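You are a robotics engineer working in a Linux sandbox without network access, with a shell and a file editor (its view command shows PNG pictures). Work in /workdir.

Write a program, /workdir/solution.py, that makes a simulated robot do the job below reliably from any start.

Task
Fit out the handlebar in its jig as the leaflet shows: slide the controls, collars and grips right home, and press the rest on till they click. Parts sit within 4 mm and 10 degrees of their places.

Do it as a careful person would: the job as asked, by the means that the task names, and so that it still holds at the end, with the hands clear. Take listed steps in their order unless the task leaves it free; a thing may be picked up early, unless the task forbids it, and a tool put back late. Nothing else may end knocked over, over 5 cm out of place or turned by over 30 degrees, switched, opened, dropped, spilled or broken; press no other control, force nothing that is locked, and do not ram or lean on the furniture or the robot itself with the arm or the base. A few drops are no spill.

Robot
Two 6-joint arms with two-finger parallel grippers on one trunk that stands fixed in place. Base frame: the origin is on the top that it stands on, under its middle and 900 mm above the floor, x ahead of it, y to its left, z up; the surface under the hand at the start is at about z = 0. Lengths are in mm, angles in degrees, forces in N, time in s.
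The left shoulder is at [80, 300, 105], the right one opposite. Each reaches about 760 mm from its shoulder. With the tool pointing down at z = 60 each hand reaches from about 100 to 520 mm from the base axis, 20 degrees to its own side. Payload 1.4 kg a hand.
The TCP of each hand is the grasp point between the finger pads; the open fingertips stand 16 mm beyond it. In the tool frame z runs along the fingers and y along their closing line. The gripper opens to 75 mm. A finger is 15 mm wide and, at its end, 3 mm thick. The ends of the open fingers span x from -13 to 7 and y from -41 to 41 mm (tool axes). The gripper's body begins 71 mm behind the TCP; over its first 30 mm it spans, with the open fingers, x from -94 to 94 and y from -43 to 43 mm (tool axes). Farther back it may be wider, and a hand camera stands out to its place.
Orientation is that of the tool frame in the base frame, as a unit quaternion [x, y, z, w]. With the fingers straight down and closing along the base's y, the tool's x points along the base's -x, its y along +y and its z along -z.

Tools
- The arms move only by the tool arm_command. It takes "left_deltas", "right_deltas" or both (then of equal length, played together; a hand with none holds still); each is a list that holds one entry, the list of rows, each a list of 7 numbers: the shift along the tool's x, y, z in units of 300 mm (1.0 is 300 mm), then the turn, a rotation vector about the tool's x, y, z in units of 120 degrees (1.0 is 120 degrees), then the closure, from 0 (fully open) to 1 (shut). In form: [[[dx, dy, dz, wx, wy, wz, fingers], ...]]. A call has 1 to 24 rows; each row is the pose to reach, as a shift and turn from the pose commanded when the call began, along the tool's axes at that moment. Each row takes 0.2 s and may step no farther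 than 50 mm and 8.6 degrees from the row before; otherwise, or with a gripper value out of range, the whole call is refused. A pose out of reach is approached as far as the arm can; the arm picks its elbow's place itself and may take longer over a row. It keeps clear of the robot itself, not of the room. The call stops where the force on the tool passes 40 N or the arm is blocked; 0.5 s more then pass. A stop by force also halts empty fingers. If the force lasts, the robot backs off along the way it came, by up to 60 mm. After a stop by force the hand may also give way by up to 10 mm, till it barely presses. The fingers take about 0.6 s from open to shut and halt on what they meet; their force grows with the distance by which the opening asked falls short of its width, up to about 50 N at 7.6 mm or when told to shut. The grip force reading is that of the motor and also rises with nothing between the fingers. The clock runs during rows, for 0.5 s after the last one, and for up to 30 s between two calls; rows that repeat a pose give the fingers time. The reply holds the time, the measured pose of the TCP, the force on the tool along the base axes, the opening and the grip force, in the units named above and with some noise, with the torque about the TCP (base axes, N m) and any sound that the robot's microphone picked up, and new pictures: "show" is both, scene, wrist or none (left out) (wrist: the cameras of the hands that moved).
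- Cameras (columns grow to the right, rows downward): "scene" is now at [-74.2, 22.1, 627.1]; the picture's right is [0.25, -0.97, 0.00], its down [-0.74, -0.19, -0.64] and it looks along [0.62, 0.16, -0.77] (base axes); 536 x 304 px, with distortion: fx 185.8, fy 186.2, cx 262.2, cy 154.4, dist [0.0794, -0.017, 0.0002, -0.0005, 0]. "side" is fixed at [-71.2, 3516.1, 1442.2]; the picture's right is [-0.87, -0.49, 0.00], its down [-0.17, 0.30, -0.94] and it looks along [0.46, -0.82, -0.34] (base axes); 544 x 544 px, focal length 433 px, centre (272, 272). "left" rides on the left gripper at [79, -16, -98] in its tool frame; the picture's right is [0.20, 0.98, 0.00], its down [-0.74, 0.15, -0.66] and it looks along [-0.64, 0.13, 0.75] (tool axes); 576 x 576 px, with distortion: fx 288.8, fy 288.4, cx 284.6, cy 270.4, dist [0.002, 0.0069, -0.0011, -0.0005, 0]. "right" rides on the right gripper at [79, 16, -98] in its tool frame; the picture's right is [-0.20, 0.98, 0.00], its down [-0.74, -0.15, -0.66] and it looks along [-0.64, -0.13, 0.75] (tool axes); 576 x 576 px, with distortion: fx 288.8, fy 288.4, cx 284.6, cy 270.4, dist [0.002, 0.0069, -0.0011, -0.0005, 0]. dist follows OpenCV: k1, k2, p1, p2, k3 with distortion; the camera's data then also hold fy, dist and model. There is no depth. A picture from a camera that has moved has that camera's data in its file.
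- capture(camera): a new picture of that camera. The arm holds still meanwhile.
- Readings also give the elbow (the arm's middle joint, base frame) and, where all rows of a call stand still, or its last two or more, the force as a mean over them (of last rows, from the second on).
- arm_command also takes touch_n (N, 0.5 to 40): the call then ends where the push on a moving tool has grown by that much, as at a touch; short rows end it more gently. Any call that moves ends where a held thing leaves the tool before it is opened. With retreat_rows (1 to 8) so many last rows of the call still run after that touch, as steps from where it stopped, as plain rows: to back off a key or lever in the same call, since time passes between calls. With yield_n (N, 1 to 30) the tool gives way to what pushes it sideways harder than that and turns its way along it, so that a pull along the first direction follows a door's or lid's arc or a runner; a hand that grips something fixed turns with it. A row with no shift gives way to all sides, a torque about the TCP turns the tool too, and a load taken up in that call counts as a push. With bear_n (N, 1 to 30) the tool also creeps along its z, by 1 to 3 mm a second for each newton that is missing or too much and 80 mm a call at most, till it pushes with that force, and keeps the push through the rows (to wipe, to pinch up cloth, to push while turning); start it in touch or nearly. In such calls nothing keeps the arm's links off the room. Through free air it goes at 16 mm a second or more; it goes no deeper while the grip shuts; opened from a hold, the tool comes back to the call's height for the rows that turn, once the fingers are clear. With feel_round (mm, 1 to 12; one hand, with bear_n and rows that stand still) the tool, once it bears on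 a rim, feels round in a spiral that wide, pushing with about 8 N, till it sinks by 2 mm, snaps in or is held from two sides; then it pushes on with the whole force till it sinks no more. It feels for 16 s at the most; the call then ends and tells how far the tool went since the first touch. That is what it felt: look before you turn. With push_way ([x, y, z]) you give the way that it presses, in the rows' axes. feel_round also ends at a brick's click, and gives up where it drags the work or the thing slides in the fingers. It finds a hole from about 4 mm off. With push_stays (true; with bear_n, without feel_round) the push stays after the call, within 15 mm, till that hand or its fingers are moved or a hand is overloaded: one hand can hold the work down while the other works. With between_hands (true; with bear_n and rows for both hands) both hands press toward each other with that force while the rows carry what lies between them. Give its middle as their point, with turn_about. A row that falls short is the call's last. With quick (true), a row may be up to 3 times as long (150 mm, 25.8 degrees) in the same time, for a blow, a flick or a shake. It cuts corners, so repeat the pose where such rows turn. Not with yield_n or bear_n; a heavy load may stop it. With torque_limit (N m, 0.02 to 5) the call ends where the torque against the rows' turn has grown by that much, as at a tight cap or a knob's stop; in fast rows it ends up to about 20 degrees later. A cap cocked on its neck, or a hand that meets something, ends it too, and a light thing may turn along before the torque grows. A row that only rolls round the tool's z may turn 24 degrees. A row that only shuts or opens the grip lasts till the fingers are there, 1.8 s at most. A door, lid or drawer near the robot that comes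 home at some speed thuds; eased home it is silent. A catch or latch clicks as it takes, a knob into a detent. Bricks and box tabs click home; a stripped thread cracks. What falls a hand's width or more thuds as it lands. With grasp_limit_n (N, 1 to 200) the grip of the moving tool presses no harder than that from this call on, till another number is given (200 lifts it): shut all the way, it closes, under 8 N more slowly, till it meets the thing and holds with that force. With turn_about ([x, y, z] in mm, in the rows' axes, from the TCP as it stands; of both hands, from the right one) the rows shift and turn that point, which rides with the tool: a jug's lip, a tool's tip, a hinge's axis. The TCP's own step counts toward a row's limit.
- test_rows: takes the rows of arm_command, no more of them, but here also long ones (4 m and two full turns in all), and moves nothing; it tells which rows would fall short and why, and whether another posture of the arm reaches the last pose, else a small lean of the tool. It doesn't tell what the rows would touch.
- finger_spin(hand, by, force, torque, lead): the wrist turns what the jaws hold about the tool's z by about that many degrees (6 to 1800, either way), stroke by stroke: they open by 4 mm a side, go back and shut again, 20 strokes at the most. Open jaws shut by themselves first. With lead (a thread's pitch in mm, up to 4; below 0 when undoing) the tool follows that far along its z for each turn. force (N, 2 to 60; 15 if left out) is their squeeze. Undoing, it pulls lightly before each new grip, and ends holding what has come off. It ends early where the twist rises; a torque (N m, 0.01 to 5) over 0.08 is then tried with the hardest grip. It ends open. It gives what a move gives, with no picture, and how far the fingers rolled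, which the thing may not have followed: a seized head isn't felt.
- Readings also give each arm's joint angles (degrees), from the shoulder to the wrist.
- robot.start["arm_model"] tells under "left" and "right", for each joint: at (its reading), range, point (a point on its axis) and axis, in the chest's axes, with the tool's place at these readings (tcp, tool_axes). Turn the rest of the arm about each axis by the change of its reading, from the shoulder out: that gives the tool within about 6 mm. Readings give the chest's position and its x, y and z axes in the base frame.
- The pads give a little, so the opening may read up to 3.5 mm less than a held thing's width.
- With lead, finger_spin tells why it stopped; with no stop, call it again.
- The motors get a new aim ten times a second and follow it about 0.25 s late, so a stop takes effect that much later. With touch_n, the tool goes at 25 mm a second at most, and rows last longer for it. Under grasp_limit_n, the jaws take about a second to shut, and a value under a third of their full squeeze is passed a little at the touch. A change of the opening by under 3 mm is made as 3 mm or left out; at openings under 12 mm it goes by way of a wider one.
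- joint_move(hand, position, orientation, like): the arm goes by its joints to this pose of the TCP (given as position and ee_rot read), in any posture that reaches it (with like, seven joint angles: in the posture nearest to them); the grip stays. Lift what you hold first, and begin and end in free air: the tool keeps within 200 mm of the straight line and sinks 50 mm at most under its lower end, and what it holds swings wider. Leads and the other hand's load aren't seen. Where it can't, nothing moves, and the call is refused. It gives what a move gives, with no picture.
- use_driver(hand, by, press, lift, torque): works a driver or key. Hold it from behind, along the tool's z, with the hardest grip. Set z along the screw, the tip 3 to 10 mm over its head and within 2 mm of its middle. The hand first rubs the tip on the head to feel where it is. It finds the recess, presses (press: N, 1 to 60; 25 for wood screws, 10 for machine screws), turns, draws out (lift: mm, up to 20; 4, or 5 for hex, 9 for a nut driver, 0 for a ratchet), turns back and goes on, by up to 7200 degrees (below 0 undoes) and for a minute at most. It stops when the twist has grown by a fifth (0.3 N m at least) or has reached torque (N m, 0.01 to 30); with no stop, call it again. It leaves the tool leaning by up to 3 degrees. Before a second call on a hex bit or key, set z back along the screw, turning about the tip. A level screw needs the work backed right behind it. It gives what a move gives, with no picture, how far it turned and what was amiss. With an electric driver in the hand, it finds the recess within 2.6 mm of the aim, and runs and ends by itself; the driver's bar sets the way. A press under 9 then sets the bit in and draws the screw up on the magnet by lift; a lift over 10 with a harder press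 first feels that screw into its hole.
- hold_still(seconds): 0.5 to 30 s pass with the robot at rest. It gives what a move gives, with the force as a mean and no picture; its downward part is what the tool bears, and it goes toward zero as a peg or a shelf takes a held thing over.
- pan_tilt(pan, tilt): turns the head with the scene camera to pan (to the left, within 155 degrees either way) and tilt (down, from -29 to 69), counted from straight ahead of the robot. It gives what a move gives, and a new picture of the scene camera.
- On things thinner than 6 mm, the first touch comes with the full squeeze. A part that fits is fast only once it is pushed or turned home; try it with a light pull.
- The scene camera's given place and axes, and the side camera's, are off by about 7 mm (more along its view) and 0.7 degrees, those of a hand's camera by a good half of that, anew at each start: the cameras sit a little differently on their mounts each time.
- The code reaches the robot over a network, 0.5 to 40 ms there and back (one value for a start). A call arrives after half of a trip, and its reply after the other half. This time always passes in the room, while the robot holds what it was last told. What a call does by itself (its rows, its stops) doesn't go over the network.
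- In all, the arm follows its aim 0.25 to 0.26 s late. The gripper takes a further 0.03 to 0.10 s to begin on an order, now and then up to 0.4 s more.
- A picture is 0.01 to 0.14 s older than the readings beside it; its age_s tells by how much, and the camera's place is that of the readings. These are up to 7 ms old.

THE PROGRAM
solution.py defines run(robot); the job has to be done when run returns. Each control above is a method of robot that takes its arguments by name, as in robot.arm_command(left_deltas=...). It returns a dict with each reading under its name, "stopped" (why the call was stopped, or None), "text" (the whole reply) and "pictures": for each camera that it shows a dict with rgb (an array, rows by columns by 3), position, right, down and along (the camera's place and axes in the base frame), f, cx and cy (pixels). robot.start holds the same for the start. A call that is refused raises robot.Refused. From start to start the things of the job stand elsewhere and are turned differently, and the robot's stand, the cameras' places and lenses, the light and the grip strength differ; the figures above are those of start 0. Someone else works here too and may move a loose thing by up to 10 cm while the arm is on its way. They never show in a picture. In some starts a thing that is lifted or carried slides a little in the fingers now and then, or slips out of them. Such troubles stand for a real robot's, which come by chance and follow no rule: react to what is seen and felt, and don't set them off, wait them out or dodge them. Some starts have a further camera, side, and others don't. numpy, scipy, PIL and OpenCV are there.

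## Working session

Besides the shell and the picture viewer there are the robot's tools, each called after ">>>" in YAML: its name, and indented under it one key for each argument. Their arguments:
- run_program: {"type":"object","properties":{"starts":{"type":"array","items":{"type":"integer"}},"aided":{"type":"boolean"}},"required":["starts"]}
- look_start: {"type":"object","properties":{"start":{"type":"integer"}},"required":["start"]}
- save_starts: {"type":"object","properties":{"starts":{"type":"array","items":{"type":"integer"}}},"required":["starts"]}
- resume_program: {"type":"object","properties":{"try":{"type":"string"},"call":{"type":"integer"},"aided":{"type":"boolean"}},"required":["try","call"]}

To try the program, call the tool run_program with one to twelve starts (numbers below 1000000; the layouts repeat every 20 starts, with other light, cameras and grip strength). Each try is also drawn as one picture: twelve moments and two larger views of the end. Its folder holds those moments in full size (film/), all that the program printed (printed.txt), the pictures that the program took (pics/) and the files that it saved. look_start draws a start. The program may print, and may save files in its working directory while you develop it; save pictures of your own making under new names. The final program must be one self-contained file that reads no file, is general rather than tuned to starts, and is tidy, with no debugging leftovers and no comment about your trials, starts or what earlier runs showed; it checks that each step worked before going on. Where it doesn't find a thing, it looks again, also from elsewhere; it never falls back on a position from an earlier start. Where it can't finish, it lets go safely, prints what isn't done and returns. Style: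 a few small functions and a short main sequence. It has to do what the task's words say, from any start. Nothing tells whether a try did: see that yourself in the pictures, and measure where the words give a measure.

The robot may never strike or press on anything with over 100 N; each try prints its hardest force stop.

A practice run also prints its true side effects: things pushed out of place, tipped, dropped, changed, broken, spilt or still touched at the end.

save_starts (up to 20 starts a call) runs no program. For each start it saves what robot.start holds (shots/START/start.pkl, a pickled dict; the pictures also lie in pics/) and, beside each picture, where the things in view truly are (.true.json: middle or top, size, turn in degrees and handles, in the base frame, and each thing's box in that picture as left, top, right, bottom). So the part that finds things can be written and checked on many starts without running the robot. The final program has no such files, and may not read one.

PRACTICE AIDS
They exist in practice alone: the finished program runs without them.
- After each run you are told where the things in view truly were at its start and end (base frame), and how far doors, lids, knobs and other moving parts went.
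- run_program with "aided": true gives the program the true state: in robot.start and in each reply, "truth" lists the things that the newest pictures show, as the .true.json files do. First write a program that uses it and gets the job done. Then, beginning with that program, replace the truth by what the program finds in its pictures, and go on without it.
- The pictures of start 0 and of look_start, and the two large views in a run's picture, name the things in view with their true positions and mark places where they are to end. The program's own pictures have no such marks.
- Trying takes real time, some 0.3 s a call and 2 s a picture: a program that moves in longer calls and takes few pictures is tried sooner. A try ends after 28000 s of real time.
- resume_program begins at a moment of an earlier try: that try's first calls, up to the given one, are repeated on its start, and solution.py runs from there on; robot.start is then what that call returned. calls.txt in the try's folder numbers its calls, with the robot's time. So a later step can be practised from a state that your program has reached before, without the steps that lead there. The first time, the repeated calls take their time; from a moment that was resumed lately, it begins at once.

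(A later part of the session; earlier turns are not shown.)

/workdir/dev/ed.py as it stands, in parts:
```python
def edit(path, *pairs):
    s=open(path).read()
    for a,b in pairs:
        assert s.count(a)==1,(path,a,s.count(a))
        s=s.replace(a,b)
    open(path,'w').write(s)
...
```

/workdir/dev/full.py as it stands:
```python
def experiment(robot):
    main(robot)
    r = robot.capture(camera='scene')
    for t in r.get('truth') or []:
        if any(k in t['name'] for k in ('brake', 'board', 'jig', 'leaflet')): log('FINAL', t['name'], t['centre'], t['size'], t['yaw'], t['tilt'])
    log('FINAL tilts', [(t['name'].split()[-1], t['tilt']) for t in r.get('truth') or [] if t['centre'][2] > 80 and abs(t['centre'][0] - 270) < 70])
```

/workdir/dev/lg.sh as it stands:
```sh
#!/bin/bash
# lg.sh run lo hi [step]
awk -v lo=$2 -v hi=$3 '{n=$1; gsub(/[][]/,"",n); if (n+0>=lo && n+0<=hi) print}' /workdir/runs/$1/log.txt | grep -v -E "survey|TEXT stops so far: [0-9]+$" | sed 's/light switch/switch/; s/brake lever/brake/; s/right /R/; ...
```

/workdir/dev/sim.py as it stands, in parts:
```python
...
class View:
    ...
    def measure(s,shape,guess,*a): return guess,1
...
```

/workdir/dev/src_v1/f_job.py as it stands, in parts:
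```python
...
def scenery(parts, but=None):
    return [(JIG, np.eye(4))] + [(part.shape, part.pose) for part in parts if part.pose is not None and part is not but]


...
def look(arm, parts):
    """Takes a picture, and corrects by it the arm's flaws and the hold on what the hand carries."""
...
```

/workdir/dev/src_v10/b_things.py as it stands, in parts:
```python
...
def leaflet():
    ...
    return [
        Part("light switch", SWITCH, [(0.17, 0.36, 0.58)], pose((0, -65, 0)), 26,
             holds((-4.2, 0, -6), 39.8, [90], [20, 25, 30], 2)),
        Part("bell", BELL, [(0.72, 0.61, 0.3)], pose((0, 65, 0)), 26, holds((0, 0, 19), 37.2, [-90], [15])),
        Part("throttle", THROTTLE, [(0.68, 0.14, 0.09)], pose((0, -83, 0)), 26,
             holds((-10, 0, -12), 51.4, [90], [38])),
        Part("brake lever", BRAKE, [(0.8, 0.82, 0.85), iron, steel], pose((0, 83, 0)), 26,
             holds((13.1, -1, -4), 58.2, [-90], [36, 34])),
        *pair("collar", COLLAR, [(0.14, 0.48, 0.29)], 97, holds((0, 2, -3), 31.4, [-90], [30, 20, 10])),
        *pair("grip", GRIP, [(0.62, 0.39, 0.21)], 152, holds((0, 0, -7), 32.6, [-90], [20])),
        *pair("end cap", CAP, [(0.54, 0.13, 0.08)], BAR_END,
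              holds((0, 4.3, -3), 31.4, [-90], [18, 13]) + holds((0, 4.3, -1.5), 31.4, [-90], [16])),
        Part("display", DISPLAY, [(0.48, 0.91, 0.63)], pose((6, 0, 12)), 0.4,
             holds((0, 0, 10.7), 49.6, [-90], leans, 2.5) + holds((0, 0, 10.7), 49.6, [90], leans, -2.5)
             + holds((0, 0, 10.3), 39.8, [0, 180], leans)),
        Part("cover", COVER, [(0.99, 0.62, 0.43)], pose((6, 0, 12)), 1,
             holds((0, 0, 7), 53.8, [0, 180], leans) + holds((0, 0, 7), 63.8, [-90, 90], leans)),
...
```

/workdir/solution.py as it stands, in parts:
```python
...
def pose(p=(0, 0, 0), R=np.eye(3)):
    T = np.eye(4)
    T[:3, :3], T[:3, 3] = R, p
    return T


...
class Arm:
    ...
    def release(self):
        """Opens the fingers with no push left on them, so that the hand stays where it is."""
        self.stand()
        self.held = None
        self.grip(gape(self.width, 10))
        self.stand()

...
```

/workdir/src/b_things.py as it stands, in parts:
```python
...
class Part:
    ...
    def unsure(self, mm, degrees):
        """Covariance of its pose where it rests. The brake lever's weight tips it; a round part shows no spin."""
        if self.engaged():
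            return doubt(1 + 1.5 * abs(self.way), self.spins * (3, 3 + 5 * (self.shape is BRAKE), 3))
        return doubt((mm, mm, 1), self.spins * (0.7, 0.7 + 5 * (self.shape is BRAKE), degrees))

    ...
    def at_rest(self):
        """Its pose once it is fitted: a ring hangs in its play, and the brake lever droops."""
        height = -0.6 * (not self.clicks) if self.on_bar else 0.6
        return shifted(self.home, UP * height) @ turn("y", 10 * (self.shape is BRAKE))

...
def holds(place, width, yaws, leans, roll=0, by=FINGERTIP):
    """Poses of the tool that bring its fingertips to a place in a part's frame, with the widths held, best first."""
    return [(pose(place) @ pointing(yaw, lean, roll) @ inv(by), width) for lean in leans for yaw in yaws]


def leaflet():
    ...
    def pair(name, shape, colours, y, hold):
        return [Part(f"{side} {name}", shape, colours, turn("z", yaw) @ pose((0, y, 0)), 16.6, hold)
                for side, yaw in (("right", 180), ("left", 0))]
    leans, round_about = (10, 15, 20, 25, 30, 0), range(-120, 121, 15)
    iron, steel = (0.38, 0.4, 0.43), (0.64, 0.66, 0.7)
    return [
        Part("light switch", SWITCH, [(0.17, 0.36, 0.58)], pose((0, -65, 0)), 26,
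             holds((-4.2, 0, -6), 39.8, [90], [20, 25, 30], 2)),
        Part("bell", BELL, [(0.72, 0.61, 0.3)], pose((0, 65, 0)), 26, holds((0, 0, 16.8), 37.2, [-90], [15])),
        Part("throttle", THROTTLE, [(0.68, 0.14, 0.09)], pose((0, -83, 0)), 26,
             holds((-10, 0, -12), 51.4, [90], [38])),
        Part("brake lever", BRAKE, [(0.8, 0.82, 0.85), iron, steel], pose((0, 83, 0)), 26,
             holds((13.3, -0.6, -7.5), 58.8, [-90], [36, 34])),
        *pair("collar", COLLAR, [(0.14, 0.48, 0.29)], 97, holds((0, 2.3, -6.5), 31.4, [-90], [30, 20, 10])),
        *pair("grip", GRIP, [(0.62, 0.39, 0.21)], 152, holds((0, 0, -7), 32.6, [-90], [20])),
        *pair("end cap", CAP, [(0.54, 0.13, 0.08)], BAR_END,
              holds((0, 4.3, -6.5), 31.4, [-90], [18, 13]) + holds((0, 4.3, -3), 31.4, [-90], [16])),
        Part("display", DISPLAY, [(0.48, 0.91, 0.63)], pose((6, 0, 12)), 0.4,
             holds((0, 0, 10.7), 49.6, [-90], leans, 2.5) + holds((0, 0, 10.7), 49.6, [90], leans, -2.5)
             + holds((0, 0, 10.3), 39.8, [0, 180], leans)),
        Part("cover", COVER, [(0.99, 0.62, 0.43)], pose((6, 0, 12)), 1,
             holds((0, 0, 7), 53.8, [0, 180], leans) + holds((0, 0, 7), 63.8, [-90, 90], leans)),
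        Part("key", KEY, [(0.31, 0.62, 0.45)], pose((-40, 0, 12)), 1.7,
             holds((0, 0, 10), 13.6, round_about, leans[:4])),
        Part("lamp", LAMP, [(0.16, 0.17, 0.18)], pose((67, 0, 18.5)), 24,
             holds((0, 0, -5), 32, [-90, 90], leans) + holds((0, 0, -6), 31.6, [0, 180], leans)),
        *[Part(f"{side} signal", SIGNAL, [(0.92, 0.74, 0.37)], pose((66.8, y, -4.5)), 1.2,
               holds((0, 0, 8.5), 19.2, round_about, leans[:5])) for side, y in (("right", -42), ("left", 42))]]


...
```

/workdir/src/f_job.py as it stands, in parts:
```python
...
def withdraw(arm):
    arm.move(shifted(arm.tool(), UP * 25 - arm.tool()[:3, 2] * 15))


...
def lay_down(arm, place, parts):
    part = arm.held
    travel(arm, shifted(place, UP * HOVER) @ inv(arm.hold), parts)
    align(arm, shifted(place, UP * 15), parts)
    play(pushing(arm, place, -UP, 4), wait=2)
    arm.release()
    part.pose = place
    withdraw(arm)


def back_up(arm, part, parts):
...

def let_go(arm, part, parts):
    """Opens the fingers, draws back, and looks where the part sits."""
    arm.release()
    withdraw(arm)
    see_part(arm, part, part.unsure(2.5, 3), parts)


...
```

View /tmp/a.png

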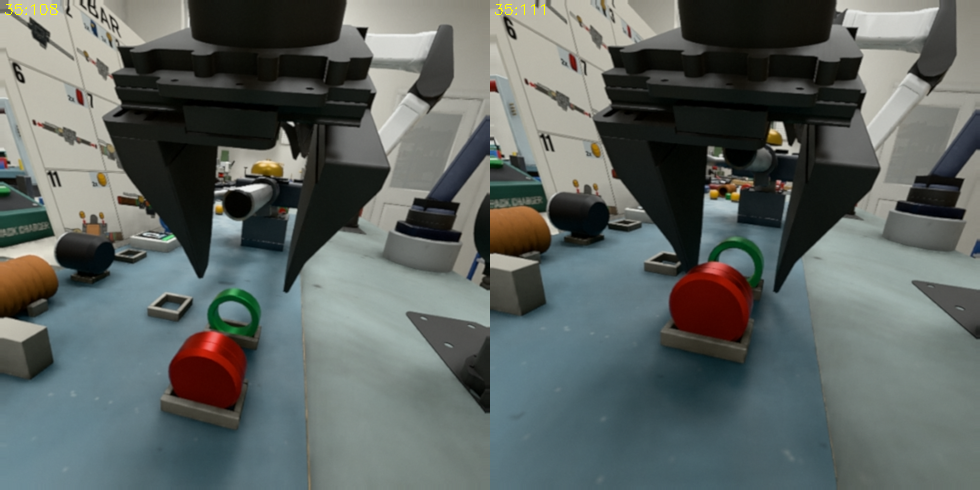

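```bash
cd /workdir; for s in 139 135 74 47 129; do echo == $s; W=150 dev/lg.sh 030_start$s 0 145 | grep -E "(held|seen) (bell|brake)|>> (thread|let_go)" | awk '/PLAN|let_go/{on=1;n=0} /seen/{last=$0} /held/{if(last){print last; last=""; k=0} if(k++<3)print}' | sed 's/rel \[[^]]*\]//; s/ f \[[^]]*\]//' | head -8; done
```

```text
== 139
[31] seen bell q 68  tcp [0.3 1.8 32.7] op 52.8 d [-0.7 -2. -0.6] -90 t 2
[34] held bell q j75 65 74  tcp [0.3 3.3 31.1] op 36.4 d [0.9 -0.6 -1. ] -90 t 6
[36] held bell q j69 70 76  tcp [0.8 3.3 31.1] op 36.4 d [0.5 -1. -0.6] -89 t 3
[38] held bell q j66 72 72  tcp [0.9 3.3 31.1] op 36.4 d [-0.3 0.1 -0.9] -89 t 2
[67] seen brake q j66 69  tcp [14.3 10.8 7.1] op 74.5 d [0.9 1.4 0.1] -90 t 1
[70] held brake q j57 j60 67 69  tcp [13.4 9.2 7.9] op 58.8 d [2.1 0.3 -0.5] -87 t 3
[72] held brake q j61 j63 65 66  tcp [13.3 9.2 8. ] op 58.8 d [2.7 0.5 2.5] -88 t 3
[74] held brake q j63 j60 64 64  tcp [13.4 9.1 7.9] op 58.8 d [3.1 -0. 0.7] -89 t 2
== 135
[57] seen bell q j77 70  tcp [-0.1 2.9 34. ] op 52.7 d [-1.1 -1.9 -0.6] -91 t 0
[60] held bell q j69 62 66  tcp [0.5 3.4 33.3] op 36.8 d [-0.8 -0.8 -0.5] -91 t 2
[62] held bell q j64 j64 68 71  tcp [0.7 3.4 33.3] op 36.8 d [0.1 -1.2 -0.4] -90 t 1
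[64] held bell q j65 j63 69 68  tcp [0.7 3.4 33.2] op 36.8 d [-0.3 -0.8 -0.2] -90 t 0
[85] seen brake q j56 j64 71  tcp [13.1 9.9 6.5] op 74.8 d [0.8 1.8 0. ] -90 t 1
[88] held brake q j63 j62 70 71  tcp [13.8 8.4 5.3] op 59.2 d [-1.6 1.4 -0.5] -86 t 1
[90] held brake q j60 j62 64 61  tcp [13.8 8.3 5.2] op 59.2 d [-0.1 0.7 0. ] -88 t 2
[92] held brake q j60 j62 63 62  tcp [13.9 8.2 5.2] op 59.2 d [-0. 1.8 1.7] -88 t 2
== 74
[29] seen bell q j85 76  tcp [-0.2 3.6 32.9] op 52.9 d [-0.3 -0.5 -1.2] -90 t 0
[32] held bell q j75 75 75  tcp [0.2 3.4 32.1] op 37.0 d [0.3 0. -0.9] -90 t 0
[34] held bell q j73 81 79  tcp [0.2 3.3 32.1] op 37.0 d [0.5 -1.4 -1.4] -91 t 0
[36] held bell q j72 81 80  tcp [0.2 3.3 32. ] op 37.0 d [0.1 -0.9 -1.1] -90 t 0
[59] seen brake q 72  tcp [13.9 10.4 7.3] op 75.0 d [0.9 0.9 -1.2] -90 t 0
[62] held brake q j70 75 74  tcp [13.5 9. 8. ] op 59.0 d [1.5 0.2 -0.3] -87 t 2
[64] held brake q j67 74 74  tcp [13.4 9. 8. ] op 59.0 d [3.2 -0. 0.3] -88 t 2
[66] held brake q j68 70 70  tcp [13.5 8.9 8. ] op 58.8 d [3.4 0.6 0.5] -89 t 2
== 47
[29] seen bell q 78  tcp [0.4 3.5 33. ] op 52.9 d [0.5 0. -0.4] -90 t 0
[32] held bell q j76 77 78  tcp [0. 3.5 32.6] op 36.3 d [0.1 -1.3 -0.8] -90 t 1
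[34] held bell q j68 77 75  tcp [-0. 3.5 32.6] op 36.3 d [0.1 -1.9 -2.1] -91 t 0
[36] held bell q j68 78 77  tcp [0. 3.6 32.6] op 36.3 d [-0.2 -1.2 -2. ] -90 t 0
[55] seen brake q j68 69  tcp [13.1 10. 5.1] op 74.4 d [1.5 1.7 0. ] -90 t 0
[58] held brake q j63 j65 68 69  tcp [13.6 8.3 4.8] op 59.2 d [-1. 0.3 -0. ] -87 t 1
[60] held brake q j71 65 66  tcp [13.6 8.3 4.9] op 59.2 d [0.3 0.6 0.1] -89 t 1
[62] held brake q j63 j66 66 65  tcp [13.8 8.1 4.8] op 59.2 d [0.2 1.1 1. ] -89 t 2
== 129
[85] seen bell q 70  tcp [-0.5 2.6 33.1] op 53.3 d [-0.4 -0.1 0.3] -90 t 0
[88] held bell q j73 66 67  tcp [1. 2.7 33.2] op 37.0 d [-0.3 -0.5 -0.1] -91 t 3
[90] held bell q j63 j63 67 67  tcp [1.1 2.8 33.2] op 37.2 d [0. -1.1 -1. ] -91 t 1
[92] held bell q j63 j63 71 70  tcp [1.2 2.8 33.2] op 37.0 d [0.3 -0.6 -0.5] -91 t 1
[117] seen brake q j66 69  tcp [11.6 12.2 6.9] op 74.9 d [1.2 0.4 -1.3] -90 t 1
[120] held brake q j62 j62 65 66  tcp [14.1 9.3 6.1] op 59.0 d [-1.6 -0.6 -0.7] -85 t 2
[122] held brake q j59 j62 65 64  tcp [14.3 8.7 6. ] op 59.0 d [-0.3 -0.7 0.8] -88 t 1
[124] held brake q j58 j61 61 62  tcp [14.4 8.7 5.9] op 59.0 d [0.4 -0.4 -0.3] -89 t 1
```

```bash
cd /workdir; python - <<'E'
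exec(open('/workdir/dev/ed.py').read())
edit('src/b_things.py',("holds((0, 0, 16.8), 37.2, [-90], [15])","holds((0, 0, 18.7), 37.2, [-90], [15])"),
("holds((0, 2.3, -6.5), 31.4, [-90], [30, 20, 10])","holds((0, 2, -3), 31.4, [-90], [30, 20, 10])"),
("holds((0, 4.3, -6.5), 31.4, [-90], [18, 13]) + holds((0, 4.3, -3), 31.4, [-90], [16])","holds((0, 4.3, -3.5), 31.4, [-90], [18, 13]) + holds((0, 4.3, -1.5), 31.4, [-90], [16])"),
("holds((0, 0, 8.5), 19.2, round_about, leans[:5])","holds((0, 0, 9.3), 19.2, round_about, leans[:5])"))
edit('src/f_job.py',("""    let_go(arm, part, parts)
    return np.degrees(np.arccos(part.pose[2, 2]))
""","""    arm.release()
    withdraw(arm)
    T, _ = look(arm, parts).measure(part.shape, part.at_rest(), part.unsure(2.5, 3), scenery(parts, part))
    return np.degrees(np.arccos(T[2, 2]))
"""))
E
export OMP_NUM_THREADS=1 OPENBLAS_NUM_THREADS=1; ./mk.sh full; sed -i 's/^def experiment(robot):$/def experiment(robot):/' dev/full.py; timeout 500 python dev/sim.py full 0 2>&1 | tail -4 | cut -c1-150; ./mk.sh; awk 'length>120{print FILENAME": "FNR}' solution.py; wc -l solution.py; cp -r src dev/src_v11
```

```text
    t0=time.time(); experiment(R); print('sim s',ROWS[0]*0.2,'calls',N[0],'cpu',time.time()-t0)
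                    ~~~~~~~~~~^^^
  File "<string>", line 3, in experiment
AttributeError: type object 'R' has no attribute 'capture'
1360 solution.py
```

>>> run_program:
  starts: [1000,1001,1002,1003,1004,1005,1006,1007,1008,1009,1010,1011]
  aided: false

```text
start 1000: the program ran to its end; ended at 1325 s after 605 calls; force stops 0; side effects: none; picture: runs/031_start1000/film.png
truly, at the start (base frame, mm): brass bell middle [374.0, 212.0, 42.0], turned -90.0 degrees; hand brake lever middle [309.0, 340.0, 33.0], turned -90.0 degrees; light switch middle [381.0, 102.0, 35.0], turned -90.0 degrees; thumb throttle middle [310.0, -200.0, 33.0], turned -90.0 degrees; grip collar middle [240.0, 308.0, 28.0], turned 162.0 degrees; ribbed grip middle [382.0, 358.0, 28.0], turned 180.0 degrees; ribbed grip middle [382.0, -254.0, 28.0], turned -180.0 degrees; bar end cap middle [240.0, 356.0, 28.0], turned 174.0 degrees; speed display middle [378.0, 158.0, 19.0], turned -90.0 degrees; display cover middle [308.0, -276.0, 21.0], turned -90.0 degrees; power key middle [360.0, -174.0, 20.0], turned -90.0 degrees; front lamp middle [379.0, 267.0, 32.0], turned -90.0 degrees; turn signal middle [336.0, -142.0, 24.0], turned -90.0 degrees; turn signal middle [388.0, -142.0, 24.0], turned -90.0 degrees; crimp press sliding table middle [540.0, -360.0, 38.0], slid to 120.0 (shut 0.0, open 120.0); wheel hub middle [320.0, -470.0, 19.0], turned 0.0 degrees
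truly, at the end (base frame, mm): brass bell middle [247.0, 135.0, 98.0], turned -91.0 degrees; hand brake lever middle [268.0, 201.0, 87.0], turned -89.0 degrees; grip collar middle [251.0, 168.0, 93.0], turned -2.0 degrees; ribbed grip middle [252.0, 223.0, 93.0], turned -1.0 degrees; ribbed grip middle [248.0, -83.0, 93.0], turned -1.0 degrees; bar end cap middle [248.0, -139.0, 94.0], turned -3.0 degrees; speed display middle [256.0, 70.0, 113.0], turned -91.0 degrees; display cover middle [256.0, 70.0, 115.0], turned -91.0 degrees; power key middle [210.0, 70.0, 114.0], turned -91.0 degrees; front lamp middle [318.0, 69.0, 110.0], turned -91.0 degrees; turn signal middle [317.0, 111.0, 102.0], turned -91.0 degrees; wheel hub bearing middle [320.0, -470.0, 41.0], slid to 0.0 (shut 0.0, open 7.0); wheel hub middle [320.0, -470.0, 19.0], turned 0.0 degrees; wheel hub middle [260.0, -560.0, 19.0], turned 0.0 degrees; bare handlebar middle [265.0, 70.0, 68.0], turned -91.0 degrees; handlebar kit board middle [304.0, 52.0, 31.0], turned -90.0 degrees
truly, parts that move: crimp press sliding table slides from 0 (shut) to 120 (open) mm: 120 at the start, 120 to 120 on the way, 120 at the end; wheel hub bearing slides from 0 (shut) to 7 (open) mm: 0 at the start, 0 to 0 on the way, 0 at the end; pack charger mode dial turns from 0 (shut) to 120 (open) degrees: 0 at the start, 0 to 0 on the way, 0 at the end; programmer pin clamp turns from 0 (shut) to 100 (open) degrees: 100 at the start, 100 to 100 on the way, 100 at the end; service bench left top drawer slides from 0 (shut) to 368 (open) mm: 0 at the start, 0 to 0 on the way, 0 at the end; programmer start button slides from 0 (shut) to 3 (open) mm: -0 at the start, -0 to -0 on the way, -0 at the end; pack charger start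 button slides from 0 (shut) to 3 (open) mm: -0 at the start, -0 to -0 on the way, -0 at the end
All parts are fitted.

start 1001: the program ran to its end; ended at 1379 s after 638 calls; force stops 0; side effects: none; picture: runs/031_start1001/film.png
truly, at the start (base frame, mm): brass bell middle [374.0, 212.0, 42.0], turned -90.0 degrees; hand brake lever middle [309.0, 340.0, 33.0], turned -90.0 degrees; light switch middle [381.0, 102.0, 35.0], turned -90.0 degrees; thumb throttle middle [310.0, -200.0, 33.0], turned -90.0 degrees; grip collar middle [240.0, 308.0, 28.0], turned 162.0 degrees; ribbed grip middle [382.0, 358.0, 28.0], turned 180.0 degrees; grip collar middle [240.0, -204.0, 28.0], turned -5.0 degrees; ribbed grip middle [382.0, -254.0, 28.0], turned -180.0 degrees; bar end cap middle [240.0, 356.0, 28.0], turned 174.0 degrees; bar end cap middle [240.0, -252.0, 28.0], turned 174.0 degrees; speed display middle [378.0, 158.0, 19.0], turned -90.0 degrees; display cover middle [308.0, -276.0, 21.0], turned -90.0 degrees; power key middle [360.0, -174.0, 20.0], turned -90.0 degrees; front lamp middle [379.0, 267.0, 32.0], turned -90.0 degrees; turn signal middle [336.0, -142.0, 24.0], turned -90.0 degrees; turn signal middle [388.0, -142.0, 24.0], turned -90.0 degrees
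truly, at the end (base frame, mm): brass bell middle [247.0, 135.0, 98.0], turned -91.0 degrees; hand brake lever middle [267.0, 202.0, 87.0], turned -89.0 degrees; light switch middle [245.0, 5.0, 90.0], turned -91.0 degrees; thumb throttle middle [239.0, -13.0, 89.0], turned -91.0 degrees; grip collar middle [251.0, 168.0, 93.0], turned -3.0 degrees; ribbed grip middle [251.0, 223.0, 93.0], turned -1.0 degrees; grip collar middle [249.0, -27.0, 93.0], turned -1.0 degrees; ribbed grip middle [249.0, -82.0, 93.0], turned -1.0 degrees; bar end cap middle [252.0, 280.0, 94.0], turned 179.0 degrees; bar end cap middle [248.0, -139.0, 94.0], turned -1.0 degrees; speed display middle [256.0, 70.0, 113.0], turned -91.0 degrees; display cover middle [256.0, 70.0, 115.0], turned -90.0 degrees; power key middle [210.0, 71.0, 114.0], turned -91.0 degrees; front lamp middle [318.0, 69.0, 110.0], turned -91.0 degrees; turn signal middle [317.0, 27.0, 102.0], turned -90.0 degrees; turn signal middle [317.0, 111.0, 102.0], turned -91.0 degrees
Setback: the hand was stopped.
All parts are fitted.

start 1002: the program ran to its end; ended at 1006 s after 462 calls; force stops 0; side effects: none; picture: runs/031_start1002/film.png
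truly, at the start (base frame, mm): brass bell middle [374.0, 212.0, 42.0], turned -90.0 degrees; hand brake lever middle [309.0, 340.0, 33.0], turned -90.0 degrees; light switch middle [381.0, 102.0, 35.0], turned -90.0 degrees; thumb throttle middle [310.0, -200.0, 33.0], turned -90.0 degrees; grip collar middle [240.0, 308.0, 28.0], turned 162.0 degrees; ribbed grip middle [382.0, 358.0, 28.0], turned 180.0 degrees; grip collar middle [240.0, -204.0, 28.0], turned -5.0 degrees; ribbed grip middle [382.0, -254.0, 28.0], turned -180.0 degrees; bar end cap middle [240.0, 356.0, 28.0], turned 174.0 degrees; bar end cap middle [240.0, -252.0, 28.0], turned 174.0 degrees; speed display middle [378.0, 158.0, 19.0], turned -90.0 degrees; display cover middle [308.0, -276.0, 21.0], turned -90.0 degrees; power key middle [360.0, -174.0, 20.0], turned -90.0 degrees; front lamp middle [379.0, 267.0, 32.0], turned -90.0 degrees; turn signal middle [336.0, -142.0, 24.0], turned -90.0 degrees; turn signal middle [388.0, -142.0, 24.0], turned -90.0 degrees
truly, at the end (base frame, mm): brass bell middle [246.0, 135.0, 98.0], turned -90.0 degrees; hand brake lever middle [267.0, 201.0, 86.0], turned -90.0 degrees; light switch middle [246.0, 5.0, 90.0], turned -90.0 degrees; thumb throttle middle [240.0, -13.0, 89.0], turned -90.0 degrees; grip collar middle [250.0, 168.0, 93.0], turned 0.0 degrees; ribbed grip middle [250.0, 222.0, 93.0], turned 180.0 degrees; grip collar middle [251.0, -27.0, 93.0], turned 0.0 degrees; ribbed grip middle [251.0, -81.0, 93.0], turned 0.0 degrees; bar end cap middle [249.0, 280.0, 94.0], turned 179.0 degrees; bar end cap middle [251.0, -139.0, 94.0], turned -179.0 degrees; speed display middle [256.0, 70.0, 113.0], turned -89.0 degrees; display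 cover middle [310.0, -270.0, 39.0], turned -8.0 degrees; power key middle [360.0, -174.0, 20.0], turned -90.0 degrees; front lamp middle [379.0, 267.0, 32.0], turned -90.0 degrees; turn signal middle [336.0, -142.0, 24.0], turned -90.0 degrees; turn signal middle [388.0, -142.0, 24.0], turned -90.0 degrees
truly, parts that move: wheel hub bearing slides from 0 (shut) to 7 (open) mm: 0 at the start, 0 to 0 on the way, 0 at the end
Setback: the fingers missed the cover.
Giving up: the cover could not be found.
Not fitted: cover, key, lamp, right signal, left signal

start 1003: the program ran to its end; ended at 1316 s after 597 calls; force stops 0; side effects: none; picture: runs/031_start1003/film.png
truly, at the start (base frame, mm): brass bell middle [374.0, 212.0, 42.0], turned -90.0 degrees; hand brake lever middle [309.0, 340.0, 33.0], turned -90.0 degrees; light switch middle [381.0, 102.0, 35.0], turned -90.0 degrees; thumb throttle middle [310.0, -200.0, 33.0], turned -90.0 degrees; grip collar middle [240.0, 308.0, 28.0], turned 162.0 degrees; ribbed grip middle [382.0, 358.0, 28.0], turned 180.0 degrees; grip collar middle [240.0, -204.0, 28.0], turned -5.0 degrees; ribbed grip middle [382.0, -254.0, 28.0], turned -180.0 degrees; bar end cap middle [240.0, 356.0, 28.0], turned 174.0 degrees; bar end cap middle [240.0, -252.0, 28.0], turned 174.0 degrees; speed display middle [378.0, 158.0, 19.0], turned -90.0 degrees; display cover middle [308.0, -276.0, 21.0], turned -90.0 degrees; power key middle [360.0, -174.0, 20.0], turned -90.0 degrees; front lamp middle [379.0, 267.0, 32.0], turned -90.0 degrees; turn signal middle [336.0, -142.0, 24.0], turned -90.0 degrees; turn signal middle [388.0, -142.0, 24.0], turned -90.0 degrees
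truly, at the end (base frame, mm): brass bell middle [247.0, 135.0, 98.0], turned -91.0 degrees; hand brake lever middle [268.0, 202.0, 87.0], turned -89.0 degrees; light switch middle [245.0, 5.0, 90.0], turned -91.0 degrees; thumb throttle middle [239.0, -13.0, 89.0], turned -91.0 degrees; grip collar middle [251.0, 168.0, 93.0], turned -1.0 degrees; ribbed grip middle [252.0, 223.0, 93.0], turned -1.0 degrees; grip collar middle [249.0, -27.0, 93.0], turned -1.0 degrees; ribbed grip middle [248.0, -82.0, 93.0], turned -1.0 degrees; bar end cap middle [253.0, 280.0, 94.0], turned 177.0 degrees; bar end cap middle [247.0, -139.0, 94.0], turned -2.0 degrees; speed display middle [256.0, 70.0, 113.0], turned -91.0 degrees; display cover middle [256.0, 70.0, 115.0], turned -91.0 degrees; power key middle [210.0, 71.0, 114.0], turned -91.0 degrees; front lamp middle [318.0, 69.0, 110.0], turned -91.0 degrees; turn signal middle [316.0, 27.0, 102.0], turned -91.0 degrees; turn signal middle [318.0, 111.0, 102.0], turned -93.0 degrees
truly, parts that move: wheel hub bearing slides from 0 (shut) to 7 (open) mm: 0 at the start, 0 to 0 on the way, 0 at the end; crimp press sliding table slides from 0 (shut) to 120 (open) mm: 120 at the start, 120 to 120 on the way, 120 at the end
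Setback: the hand does not get to the left signal.
All parts are fitted.

start 1004: the program ran to its end; ended at 693 s after 334 calls; force stops 0; side effects: none; picture: runs/031_start1004/film.png
truly, at the start (base frame, mm): brass bell middle [374.0, 212.0, 42.0], turned -90.0 degrees; hand brake lever middle [309.0, 340.0, 33.0], turned -90.0 degrees; light switch middle [381.0, 102.0, 35.0], turned -90.0 degrees; thumb throttle middle [310.0, -200.0, 33.0], turned -90.0 degrees; grip collar middle [240.0, 308.0, 28.0], turned 162.0 degrees; ribbed grip middle [382.0, 358.0, 28.0], turned 180.0 degrees; grip collar middle [240.0, -204.0, 28.0], turned -5.0 degrees; ribbed grip middle [382.0, -254.0, 28.0], turned -180.0 degrees; bar end cap middle [240.0, 356.0, 28.0], turned 174.0 degrees; bar end cap middle [240.0, -252.0, 28.0], turned 174.0 degrees; speed display middle [378.0, 158.0, 19.0], turned -90.0 degrees; display cover middle [308.0, -276.0, 21.0], turned -90.0 degrees; power key middle [360.0, -174.0, 20.0], turned -90.0 degrees; front lamp middle [379.0, 267.0, 32.0], turned -90.0 degrees; turn signal middle [336.0, -142.0, 24.0], turned -90.0 degrees; turn signal middle [388.0, -142.0, 24.0], turned -90.0 degrees
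truly, at the end (base frame, mm): brass bell middle [308.0, 235.0, 29.0], turned -138.0 degrees; hand brake lever middle [309.0, 340.0, 33.0], turned -90.0 degrees; light switch middle [245.0, 4.0, 90.0], turned -90.0 degrees; thumb throttle middle [310.0, -200.0, 33.0], turned -90.0 degrees; grip collar middle [240.0, 308.0, 28.0], turned 172.0 degrees; ribbed grip middle [382.0, 358.0, 28.0], turned 180.0 degrees; grip collar middle [240.0, -204.0, 28.0], turned -5.0 degrees; ribbed grip middle [382.0, -254.0, 28.0], turned -180.0 degrees; bar end cap middle [240.0, 356.0, 28.0], turned 174.0 degrees; bar end cap middle [240.0, -252.0, 28.0], turned 174.0 degrees; speed display middle [378.0, 158.0, 19.0], turned -90.0 degrees; display cover middle [308.0, -276.0, 21.0], turned -90.0 degrees; power key middle [360.0, -174.0, 20.0], turned -90.0 degrees; front lamp middle [379.0, 267.0, 32.0], turned -90.0 degrees; turn signal middle [336.0, -142.0, 24.0], turned -90.0 degrees; turn signal middle [388.0, -142.0, 24.0], turned -90.0 degrees
Setback: the hand was stopped.
Setback: the bell is not where it was.
Setback: there is no room to take the bell.
Setback: there is no room to take the bell.
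Setback: the bell is not where it was.
Setback: there is no room to take the bell.
Setback: there is no room to take the bell.
Setback: the bell is not where it was.
Setback: the bell is not where it was.
Setback: there is no room to take the bell.
Setback: there is no room to take the bell.
Setback: the bell is not where it was.
Giving up: the bell could not be found.
Not fitted: bell, throttle, brake lever, right collar, left collar, right grip, left grip, right end cap, left end cap, display, cover, key, lamp, right signal, left signal

start 1005: the program ran to its end; ended at 2108 s after 899 calls; force stops 0; side effects: none; picture: runs/031_start1005/film.png
truly, at the start (base frame, mm): brass bell middle [374.0, 212.0, 42.0], turned -90.0 degrees; hand brake lever middle [309.0, 340.0, 33.0], turned -90.0 degrees; light switch middle [381.0, 102.0, 35.0], turned -90.0 degrees; thumb throttle middle [310.0, -200.0, 33.0], turned -90.0 degrees; grip collar middle [240.0, 308.0, 28.0], turned 162.0 degrees; ribbed grip middle [382.0, 358.0, 28.0], turned 180.0 degrees; grip collar middle [240.0, -204.0, 28.0], turned -5.0 degrees; ribbed grip middle [382.0, -254.0, 28.0], turned -180.0 degrees; bar end cap middle [240.0, 356.0, 28.0], turned 174.0 degrees; bar end cap middle [240.0, -252.0, 28.0], turned 174.0 degrees; speed display middle [378.0, 158.0, 19.0], turned -90.0 degrees; display cover middle [308.0, -276.0, 21.0], turned -90.0 degrees; power key middle [360.0, -174.0, 20.0], turned -90.0 degrees; front lamp middle [379.0, 267.0, 32.0], turned -90.0 degrees; turn signal middle [336.0, -142.0, 24.0], turned -90.0 degrees; turn signal middle [388.0, -142.0, 24.0], turned -90.0 degrees
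truly, at the end (base frame, mm): brass bell middle [248.0, 136.0, 98.0], turned -91.0 degrees; hand brake lever middle [269.0, 203.0, 87.0], turned -89.0 degrees; light switch middle [246.0, 6.0, 90.0], turned -91.0 degrees; thumb throttle middle [240.0, -12.0, 89.0], turned -91.0 degrees; grip collar middle [252.0, 169.0, 93.0], turned 0.0 degrees; ribbed grip middle [253.0, 224.0, 93.0], turned -1.0 degrees; grip collar middle [250.0, -26.0, 93.0], turned -1.0 degrees; ribbed grip middle [249.0, -81.0, 93.0], turned -1.0 degrees; bar end cap middle [253.0, 281.0, 94.0], turned 178.0 degrees; bar end cap middle [248.0, -138.0, 94.0], turned -1.0 degrees; speed display middle [257.0, 71.0, 113.0], turned -91.0 degrees; display cover middle [257.0, 71.0, 115.0], turned -91.0 degrees; power key middle [211.0, 72.0, 114.0], turned -92.0 degrees; front lamp middle [318.0, 70.0, 110.0], turned -90.0 degrees; turn signal middle [318.0, 112.0, 102.0], turned -91.0 degrees; turn signal middle [317.0, 28.0, 102.0], turned -90.0 degrees
truly, parts that move: wheel hub bearing slides from 0 (shut) to 7 (open) mm: 0 at the start, 0 to 0 on the way, 0 at the end; crimp press sliding table slides from 0 (shut) to 120 (open) mm: 120 at the start, 120 to 120 on the way, 120 at the end
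Setback: the hand met something on its way.
Setback: the hand met something on its way.
Setback: the hand met something on its way.
Setback: the hand met something on its way.
Setback: the hand met something on its way.
Setback: the key does not click.
Setback: the key is not home.
All parts are fitted.

start 1006: the program ran to its end; ended at 1254 s after 579 calls; force stops 0; side effects: none; picture: runs/031_start1006/film.png
truly, at the start (base frame, mm): brass bell middle [374.0, 212.0, 42.0], turned -90.0 degrees; hand brake lever middle [309.0, 340.0, 33.0], turned -90.0 degrees; light switch middle [381.0, 102.0, 35.0], turned -90.0 degrees; thumb throttle middle [310.0, -200.0, 33.0], turned -90.0 degrees; grip collar middle [240.0, 308.0, 28.0], turned 162.0 degrees; ribbed grip middle [382.0, 358.0, 28.0], turned 180.0 degrees; grip collar middle [240.0, -204.0, 28.0], turned -5.0 degrees; ribbed grip middle [382.0, -254.0, 28.0], turned -180.0 degrees; bar end cap middle [240.0, 356.0, 28.0], turned 174.0 degrees; bar end cap middle [240.0, -252.0, 28.0], turned 174.0 degrees; speed display middle [378.0, 158.0, 19.0], turned -90.0 degrees; display cover middle [308.0, -276.0, 21.0], turned -90.0 degrees; power key middle [360.0, -174.0, 20.0], turned -90.0 degrees; front lamp middle [379.0, 267.0, 32.0], turned -90.0 degrees; turn signal middle [336.0, -142.0, 24.0], turned -90.0 degrees; turn signal middle [388.0, -142.0, 24.0], turned -90.0 degrees
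truly, at the end (base frame, mm): brass bell middle [247.0, 135.0, 98.0], turned -91.0 degrees; hand brake lever middle [268.0, 202.0, 87.0], turned -89.0 degrees; light switch middle [244.0, 5.0, 90.0], turned -91.0 degrees; thumb throttle middle [239.0, -13.0, 89.0], turned -91.0 degrees; grip collar middle [251.0, 168.0, 93.0], turned -3.0 degrees; ribbed grip middle [252.0, 223.0, 93.0], turned -1.0 degrees; grip collar middle [249.0, -27.0, 93.0], turned -1.0 degrees; ribbed grip middle [248.0, -82.0, 93.0], turned -1.0 degrees; bar end cap middle [253.0, 280.0, 94.0], turned 177.0 degrees; bar end cap middle [247.0, -139.0, 94.0], turned -3.0 degrees; speed display middle [256.0, 70.0, 113.0], turned -91.0 degrees; display cover middle [256.0, 70.0, 115.0], turned -91.0 degrees; power key middle [210.0, 71.0, 114.0], turned -90.0 degrees; front lamp middle [318.0, 69.0, 110.0], turned -91.0 degrees; turn signal middle [316.0, 27.0, 102.0], turned -91.0 degrees; turn signal middle [318.0, 111.0, 102.0], turned -91.0 degrees
All parts are fitted.

start 1007: the program ran to its end; ended at 604 s after 317 calls; force stops 0; side effects: handlebar grip r is still touched; picture: runs/031_start1007/film.png
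truly, at the start (base frame, mm): brass bell middle [374.0, 212.0, 42.0], turned -90.0 degrees; hand brake lever middle [309.0, 340.0, 33.0], turned -90.0 degrees; light switch middle [381.0, 102.0, 35.0], turned -90.0 degrees; thumb throttle middle [310.0, -200.0, 33.0], turned -90.0 degrees; grip collar middle [240.0, 308.0, 28.0], turned 162.0 degrees; ribbed grip middle [382.0, 358.0, 28.0], turned 180.0 degrees; grip collar middle [240.0, -204.0, 28.0], turned -5.0 degrees; ribbed grip middle [382.0, -254.0, 28.0], turned -180.0 degrees; bar end cap middle [240.0, 356.0, 28.0], turned 174.0 degrees; bar end cap middle [240.0, -252.0, 28.0], turned 174.0 degrees; speed display middle [378.0, 158.0, 19.0], turned -90.0 degrees; display cover middle [308.0, -276.0, 21.0], turned -90.0 degrees; power key middle [360.0, -174.0, 20.0], turned -90.0 degrees; front lamp middle [379.0, 267.0, 32.0], turned -90.0 degrees; turn signal middle [336.0, -142.0, 24.0], turned -90.0 degrees; turn signal middle [388.0, -142.0, 24.0], turned -90.0 degrees
truly, at the end (base frame, mm): brass bell middle [245.0, 135.0, 98.0], turned -89.0 degrees; hand brake lever middle [266.0, 201.0, 87.0], turned -89.0 degrees; light switch middle [246.0, 5.0, 90.0], turned -89.0 degrees; thumb throttle middle [241.0, -13.0, 89.0], turned -89.0 degrees; grip collar middle [249.0, 167.0, 93.0], turned -180.0 degrees; ribbed grip middle [382.0, 358.0, 29.0], turned 180.0 degrees; grip collar middle [251.0, -27.0, 93.0], turned 0.0 degrees; ribbed grip middle [252.0, -200.0, 95.0], turned -44.0 degrees; bar end cap middle [240.0, 356.0, 28.0], turned 179.0 degrees; bar end cap middle [240.0, -252.0, 28.0], turned 1.0 degrees; speed display middle [378.0, 158.0, 19.0], turned -90.0 degrees; display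 cover middle [308.0, -276.0, 21.0], turned -90.0 degrees; power key middle [360.0, -174.0, 20.0], turned -90.0 degrees; front lamp middle [379.0, 267.0, 32.0], turned -90.0 degrees; turn signal middle [336.0, -142.0, 24.0], turned -90.0 degrees; turn signal middle [388.0, -142.0, 24.0], turned -90.0 degrees
Setback: the hand was stopped.
Setback: the hand was stopped.
Setback: the hand was stopped.
Setback: the hand was stopped.
Setback: the hand was stopped.
Setback: the hand was stopped.
Setback: the hand was stopped.
Setback: the hand was stopped.
Setback: the hand was stopped.
Setback: the hand was stopped.
Setback: the hand was stopped.
Setback: the hand was stopped.
Giving up: the right grip could not be fitted.
Not fitted: right grip, left grip, right end cap, left end cap, display, cover, key, lamp, right signal, left signal

start 1008: the program ran to its end; ended at 1342 s after 618 calls; force stops 0; side effects: none; picture: runs/031_start1008/film.png
truly, at the start (base frame, mm): brass bell middle [374.0, 212.0, 42.0], turned -90.0 degrees; hand brake lever middle [309.0, 340.0, 33.0], turned -90.0 degrees; light switch middle [381.0, 102.0, 35.0], turned -90.0 degrees; thumb throttle middle [310.0, -200.0, 33.0], turned -90.0 degrees; grip collar middle [240.0, 308.0, 28.0], turned 162.0 degrees; ribbed grip middle [382.0, 358.0, 28.0], turned 180.0 degrees; grip collar middle [240.0, -204.0, 28.0], turned -5.0 degrees; ribbed grip middle [382.0, -254.0, 28.0], turned -180.0 degrees; bar end cap middle [240.0, 356.0, 28.0], turned 174.0 degrees; bar end cap middle [240.0, -252.0, 28.0], turned 174.0 degrees; speed display middle [378.0, 158.0, 19.0], turned -90.0 degrees; display cover middle [308.0, -276.0, 21.0], turned -90.0 degrees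; power key middle [360.0, -174.0, 20.0], turned -90.0 degrees; front lamp middle [379.0, 267.0, 32.0], turned -90.0 degrees; turn signal middle [336.0, -142.0, 24.0], turned -90.0 degrees; turn signal middle [388.0, -142.0, 24.0], turned -90.0 degrees
truly, at the end (base frame, mm): brass bell middle [248.0, 135.0, 99.0], turned -91.0 degrees; hand brake lever middle [268.0, 201.0, 87.0], turned -90.0 degrees; light switch middle [244.0, 5.0, 90.0], turned -91.0 degrees; thumb throttle middle [239.0, -13.0, 89.0], turned -91.0 degrees; grip collar middle [251.0, 168.0, 93.0], turned 46.0 degrees; ribbed grip middle [252.0, 223.0, 93.0], turned -1.0 degrees; grip collar middle [249.0, -27.0, 93.0], turned -1.0 degrees; ribbed grip middle [248.0, -82.0, 93.0], turned -1.0 degrees; bar end cap middle [253.0, 279.0, 94.0], turned 177.0 degrees; bar end cap middle [247.0, -140.0, 94.0], turned -3.0 degrees; speed display middle [256.0, 70.0, 113.0], turned -91.0 degrees; display cover middle [256.0, 70.0, 115.0], turned -91.0 degrees; power key middle [210.0, 70.0, 114.0], turned -91.0 degrees; front lamp middle [317.0, 69.0, 110.0], turned -91.0 degrees; turn signal middle [318.0, 111.0, 102.0], turned -98.0 degrees; turn signal middle [316.0, 27.0, 102.0], turned -88.0 degrees
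Setback: the fingers missed the bell.
All parts are fitted.

start 1009: the program ran to its end; ended at 1311 s after 589 calls; force stops 0; side effects: none; picture: runs/031_start1009/film.png
truly, at the start (base frame, mm): brass bell middle [374.0, 212.0, 42.0], turned -90.0 degrees; hand brake lever middle [309.0, 340.0, 33.0], turned -90.0 degrees; light switch middle [381.0, 102.0, 35.0], turned -90.0 degrees; thumb throttle middle [310.0, -200.0, 33.0], turned -90.0 degrees; grip collar middle [240.0, 308.0, 28.0], turned 162.0 degrees; ribbed grip middle [382.0, 358.0, 28.0], turned 180.0 degrees; ribbed grip middle [382.0, -254.0, 28.0], turned -180.0 degrees; bar end cap middle [240.0, 356.0, 28.0], turned 174.0 degrees; speed display middle [378.0, 158.0, 19.0], turned -90.0 degrees; display cover middle [308.0, -276.0, 21.0], turned -90.0 degrees; power key middle [360.0, -174.0, 20.0], turned -90.0 degrees; front lamp middle [379.0, 267.0, 32.0], turned -90.0 degrees; turn signal middle [336.0, -142.0, 24.0], turned -90.0 degrees; turn signal middle [388.0, -142.0, 24.0], turned -90.0 degrees; crimp press sliding table middle [540.0, -360.0, 38.0], slid to 120.0 (shut 0.0, open 120.0); wheel hub bearing middle [320.0, -470.0, 41.0], slid to 0.0 (shut 0.0, open 7.0)
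truly, at the end (base frame, mm): brass bell middle [247.0, 135.0, 99.0], turned -90.0 degrees; hand brake lever middle [267.0, 202.0, 87.0], turned -89.0 degrees; grip collar middle [251.0, 168.0, 93.0], turned -2.0 degrees; ribbed grip middle [251.0, 223.0, 93.0], turned 0.0 degrees; ribbed grip middle [249.0, -82.0, 93.0], turned -1.0 degrees; bar end cap middle [249.0, -139.0, 94.0], turned -2.0 degrees; speed display middle [256.0, 70.0, 113.0], turned -91.0 degrees; display cover middle [256.0, 70.0, 115.0], turned -90.0 degrees; front lamp middle [318.0, 70.0, 110.0], turned -91.0 degrees; turn signal middle [317.0, 112.0, 102.0], turned -90.0 degrees; wheel hub bearing middle [320.0, -470.0, 41.0], slid to 0.0 (shut 0.0, open 7.0); wheel hub middle [320.0, -470.0, 19.0], turned 0.0 degrees; wheel hub bearing middle [260.0, -560.0, 41.0], slid to 0.0 (shut 0.0, open 7.0); wheel hub middle [260.0, -560.0, 19.0], turned 0.0 degrees; bare handlebar middle [265.0, 70.0, 68.0], turned -90.0 degrees; green t-shirt middle [63.0, -604.0, 34.0], its own corners (two of the hem, then the upper outer ends) [[71.0, -684.0, 2.0], [59.0, -612.0, 1.0], [161.0, -555.0, 1.0], [-13.0, -658.0, 1.0]], the middle of its top edge [87.0, -517.0, 8.0], 20% lying open
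truly, parts that move: crimp press sliding table slides from 0 (shut) to 120 (open) mm: 120 at the start, 120 to 120 on the way, 120 at the end; wheel hub bearing slides from 0 (shut) to 7 (open) mm: 0 at the start, 0 to 0 on the way, 0 at the end; pack charger mode dial turns from 0 (shut) to 120 (open) degrees: 0 at the start, 0 to 0 on the way, 0 at the end; programmer pin clamp turns from 0 (shut) to 100 (open) degrees: 100 at the start, 100 to 100 on the way, 100 at the end; service bench left top drawer slides from 0 (shut) to 368 (open) mm: 0 at the start, 0 to 0 on the way, 0 at the end; pack charger start button slides from 0 (shut) to 3 (open) mm: -0 at the start, -0 to -0 on the way, -0 at the end; programmer start button slides from 0 (shut) to 3 (open) mm: -0 at the start, -0 to -0 on the way, -0 at the end; programmer speed limit dial turns from 0 (shut) to 120 (open) degrees: 0 at the start, 0 to 0 on the way, 0 at the end
All parts are fitted.

start 1010: the program ran to its end; ended at 1771 s after 781 calls; force stops 0; side effects: none; picture: runs/031_start1010/film.png
truly, at the start (base frame, mm): brass bell middle [374.0, 212.0, 42.0], turned -90.0 degrees; hand brake lever middle [309.0, 340.0, 33.0], turned -90.0 degrees; light switch middle [381.0, 102.0, 35.0], turned -90.0 degrees; thumb throttle middle [310.0, -200.0, 33.0], turned -90.0 degrees; grip collar middle [240.0, 308.0, 28.0], turned 162.0 degrees; ribbed grip middle [382.0, 358.0, 28.0], turned 180.0 degrees; grip collar middle [240.0, -204.0, 28.0], turned -5.0 degrees; ribbed grip middle [382.0, -254.0, 28.0], turned -180.0 degrees; bar end cap middle [240.0, 356.0, 28.0], turned 174.0 degrees; bar end cap middle [240.0, -252.0, 28.0], turned 174.0 degrees;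 speed display middle [378.0, 158.0, 19.0], turned -90.0 degrees; display cover middle [308.0, -276.0, 21.0], turned -90.0 degrees; power key middle [360.0, -174.0, 20.0], turned -90.0 degrees; front lamp middle [379.0, 267.0, 32.0], turned -90.0 degrees; turn signal middle [336.0, -142.0, 24.0], turned -90.0 degrees; turn signal middle [388.0, -142.0, 24.0], turned -90.0 degrees
truly, at the end (base frame, mm): brass bell middle [247.0, 138.0, 98.0], turned -91.0 degrees; hand brake lever middle [268.0, 205.0, 87.0], turned -89.0 degrees; light switch middle [244.0, 8.0, 90.0], turned -91.0 degrees; thumb throttle middle [239.0, -10.0, 89.0], turned -91.0 degrees; grip collar middle [252.0, 171.0, 93.0], turned -1.0 degrees; ribbed grip middle [252.0, 226.0, 93.0], turned -1.0 degrees; grip collar middle [249.0, -24.0, 93.0], turned -1.0 degrees; ribbed grip middle [248.0, -79.0, 93.0], turned -1.0 degrees; bar end cap middle [253.0, 283.0, 94.0], turned 178.0 degrees; bar end cap middle [247.0, -136.0, 94.0], turned -1.0 degrees; speed display middle [256.0, 73.0, 113.0], turned -91.0 degrees; display cover middle [256.0, 73.0, 115.0], turned -91.0 degrees; power key middle [210.0, 74.0, 114.0], turned -91.0 degrees; front lamp middle [318.0, 72.0, 110.0], turned -91.0 degrees; turn signal middle [318.0, 114.0, 102.0], turned -91.0 degrees; turn signal middle [317.0, 30.0, 102.0], turned -92.0 degrees
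Setback: the hand was stopped.
Setback: the hand was stopped.
Setback: the hand was stopped.
Setback: the hand was stopped.
Setback: the hand was stopped.
Setback: the hand was stopped.
Setback: the hand was stopped.
Setback: the hand was stopped.
Setback: the fingers missed the bell.
Setback: the hand was stopped.
Setback: the hand was stopped.
All parts are fitted.

start 1011: the program ran to its end; ended at 1539 s after 708 calls; force stops 0; side effects: none; picture: runs/031_start1011/film.png
truly, at the start (base frame, mm): brass bell middle [374.0, 212.0, 42.0], turned -90.0 degrees; hand brake lever middle [309.0, 340.0, 33.0], turned -90.0 degrees; light switch middle [381.0, 102.0, 35.0], turned -90.0 degrees; thumb throttle middle [310.0, -200.0, 33.0], turned -90.0 degrees; grip collar middle [240.0, 308.0, 28.0], turned 162.0 degrees; ribbed grip middle [382.0, 358.0, 28.0], turned 180.0 degrees; ribbed grip middle [382.0, -254.0, 28.0], turned -180.0 degrees; bar end cap middle [240.0, 356.0, 28.0], turned 174.0 degrees; speed display middle [378.0, 158.0, 19.0], turned -90.0 degrees; display cover middle [308.0, -276.0, 21.0], turned -90.0 degrees; power key middle [360.0, -174.0, 20.0], turned -90.0 degrees; front lamp middle [379.0, 267.0, 32.0], turned -90.0 degrees; turn signal middle [336.0, -142.0, 24.0], turned -90.0 degrees; turn signal middle [388.0, -142.0, 24.0], turned -90.0 degrees; crimp press sliding table middle [540.0, -360.0, 38.0], slid to 120.0 (shut 0.0, open 120.0); wheel hub bearing middle [320.0, -470.0, 41.0], slid to 0.0 (shut 0.0, open 7.0)
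truly, at the end (base frame, mm): brass bell middle [248.0, 135.0, 99.0], turned -91.0 degrees; hand brake lever middle [268.0, 201.0, 87.0], turned -89.0 degrees; grip collar middle [251.0, 168.0, 93.0], turned -1.0 degrees; ribbed grip middle [252.0, 223.0, 93.0], turned -1.0 degrees; ribbed grip middle [248.0, -82.0, 93.0], turned -1.0 degrees; bar end cap middle [247.0, -139.0, 94.0], turned -2.0 degrees; speed display middle [256.0, 70.0, 113.0], turned -91.0 degrees; display cover middle [256.0, 70.0, 115.0], turned -91.0 degrees; power key middle [210.0, 71.0, 114.0], turned -91.0 degrees; front lamp middle [318.0, 69.0, 110.0], turned -91.0 degrees; turn signal middle [318.0, 111.0, 102.0], turned -91.0 degrees; wheel hub bearing middle [320.0, -470.0, 41.0], slid to 0.0 (shut 0.0, open 7.0); wheel hub middle [320.0, -470.0, 19.0], turned 0.0 degrees; wheel hub bearing middle [260.0, -560.0, 41.0], slid to 0.0 (shut 0.0, open 7.0); wheel hub middle [260.0, -560.0, 19.0], turned 0.0 degrees; bare handlebar middle [265.0, 70.0, 68.0], turned -91.0 degrees
truly, parts that move: crimp press sliding table slides from 0 (shut) to 120 (open) mm: 120 at the start, 120 to 120 on the way, 120 at the end; wheel hub bearing slides from 0 (shut) to 7 (open) mm: 0 at the start, 0 to 0 on the way, 0 at the end; pack charger mode dial turns from 0 (shut) to 120 (open) degrees: 0 at the start, 0 to 0 on the way, 0 at the end; programmer pin clamp turns from 0 (shut) to 100 (open) degrees: 100 at the start, 100 to 100 on the way, 100 at the end; service bench left top drawer slides from 0 (shut) to 368 (open) mm: 0 at the start, 0 to 0 on the way, 0 at the end; pack charger start button slides from 0 (shut) to 3 (open) mm: -0 at the start, -0 to -0 on the way, -0 at the end; programmer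 start button slides from 0 (shut) to 3 (open) mm: -0 at the start, -0 to -0 on the way, -0 at the end; crimp press ram slides from 0 (shut) to 36 (open) mm: -0 at the start, -0 to -0 on the way, -0 at the end
Setback: the fingers missed the bell.
Setback: the display does not click.
Setback: the display is not home.
Setback: the key does not click.
Setback: the key does not click.
All parts are fitted.
```

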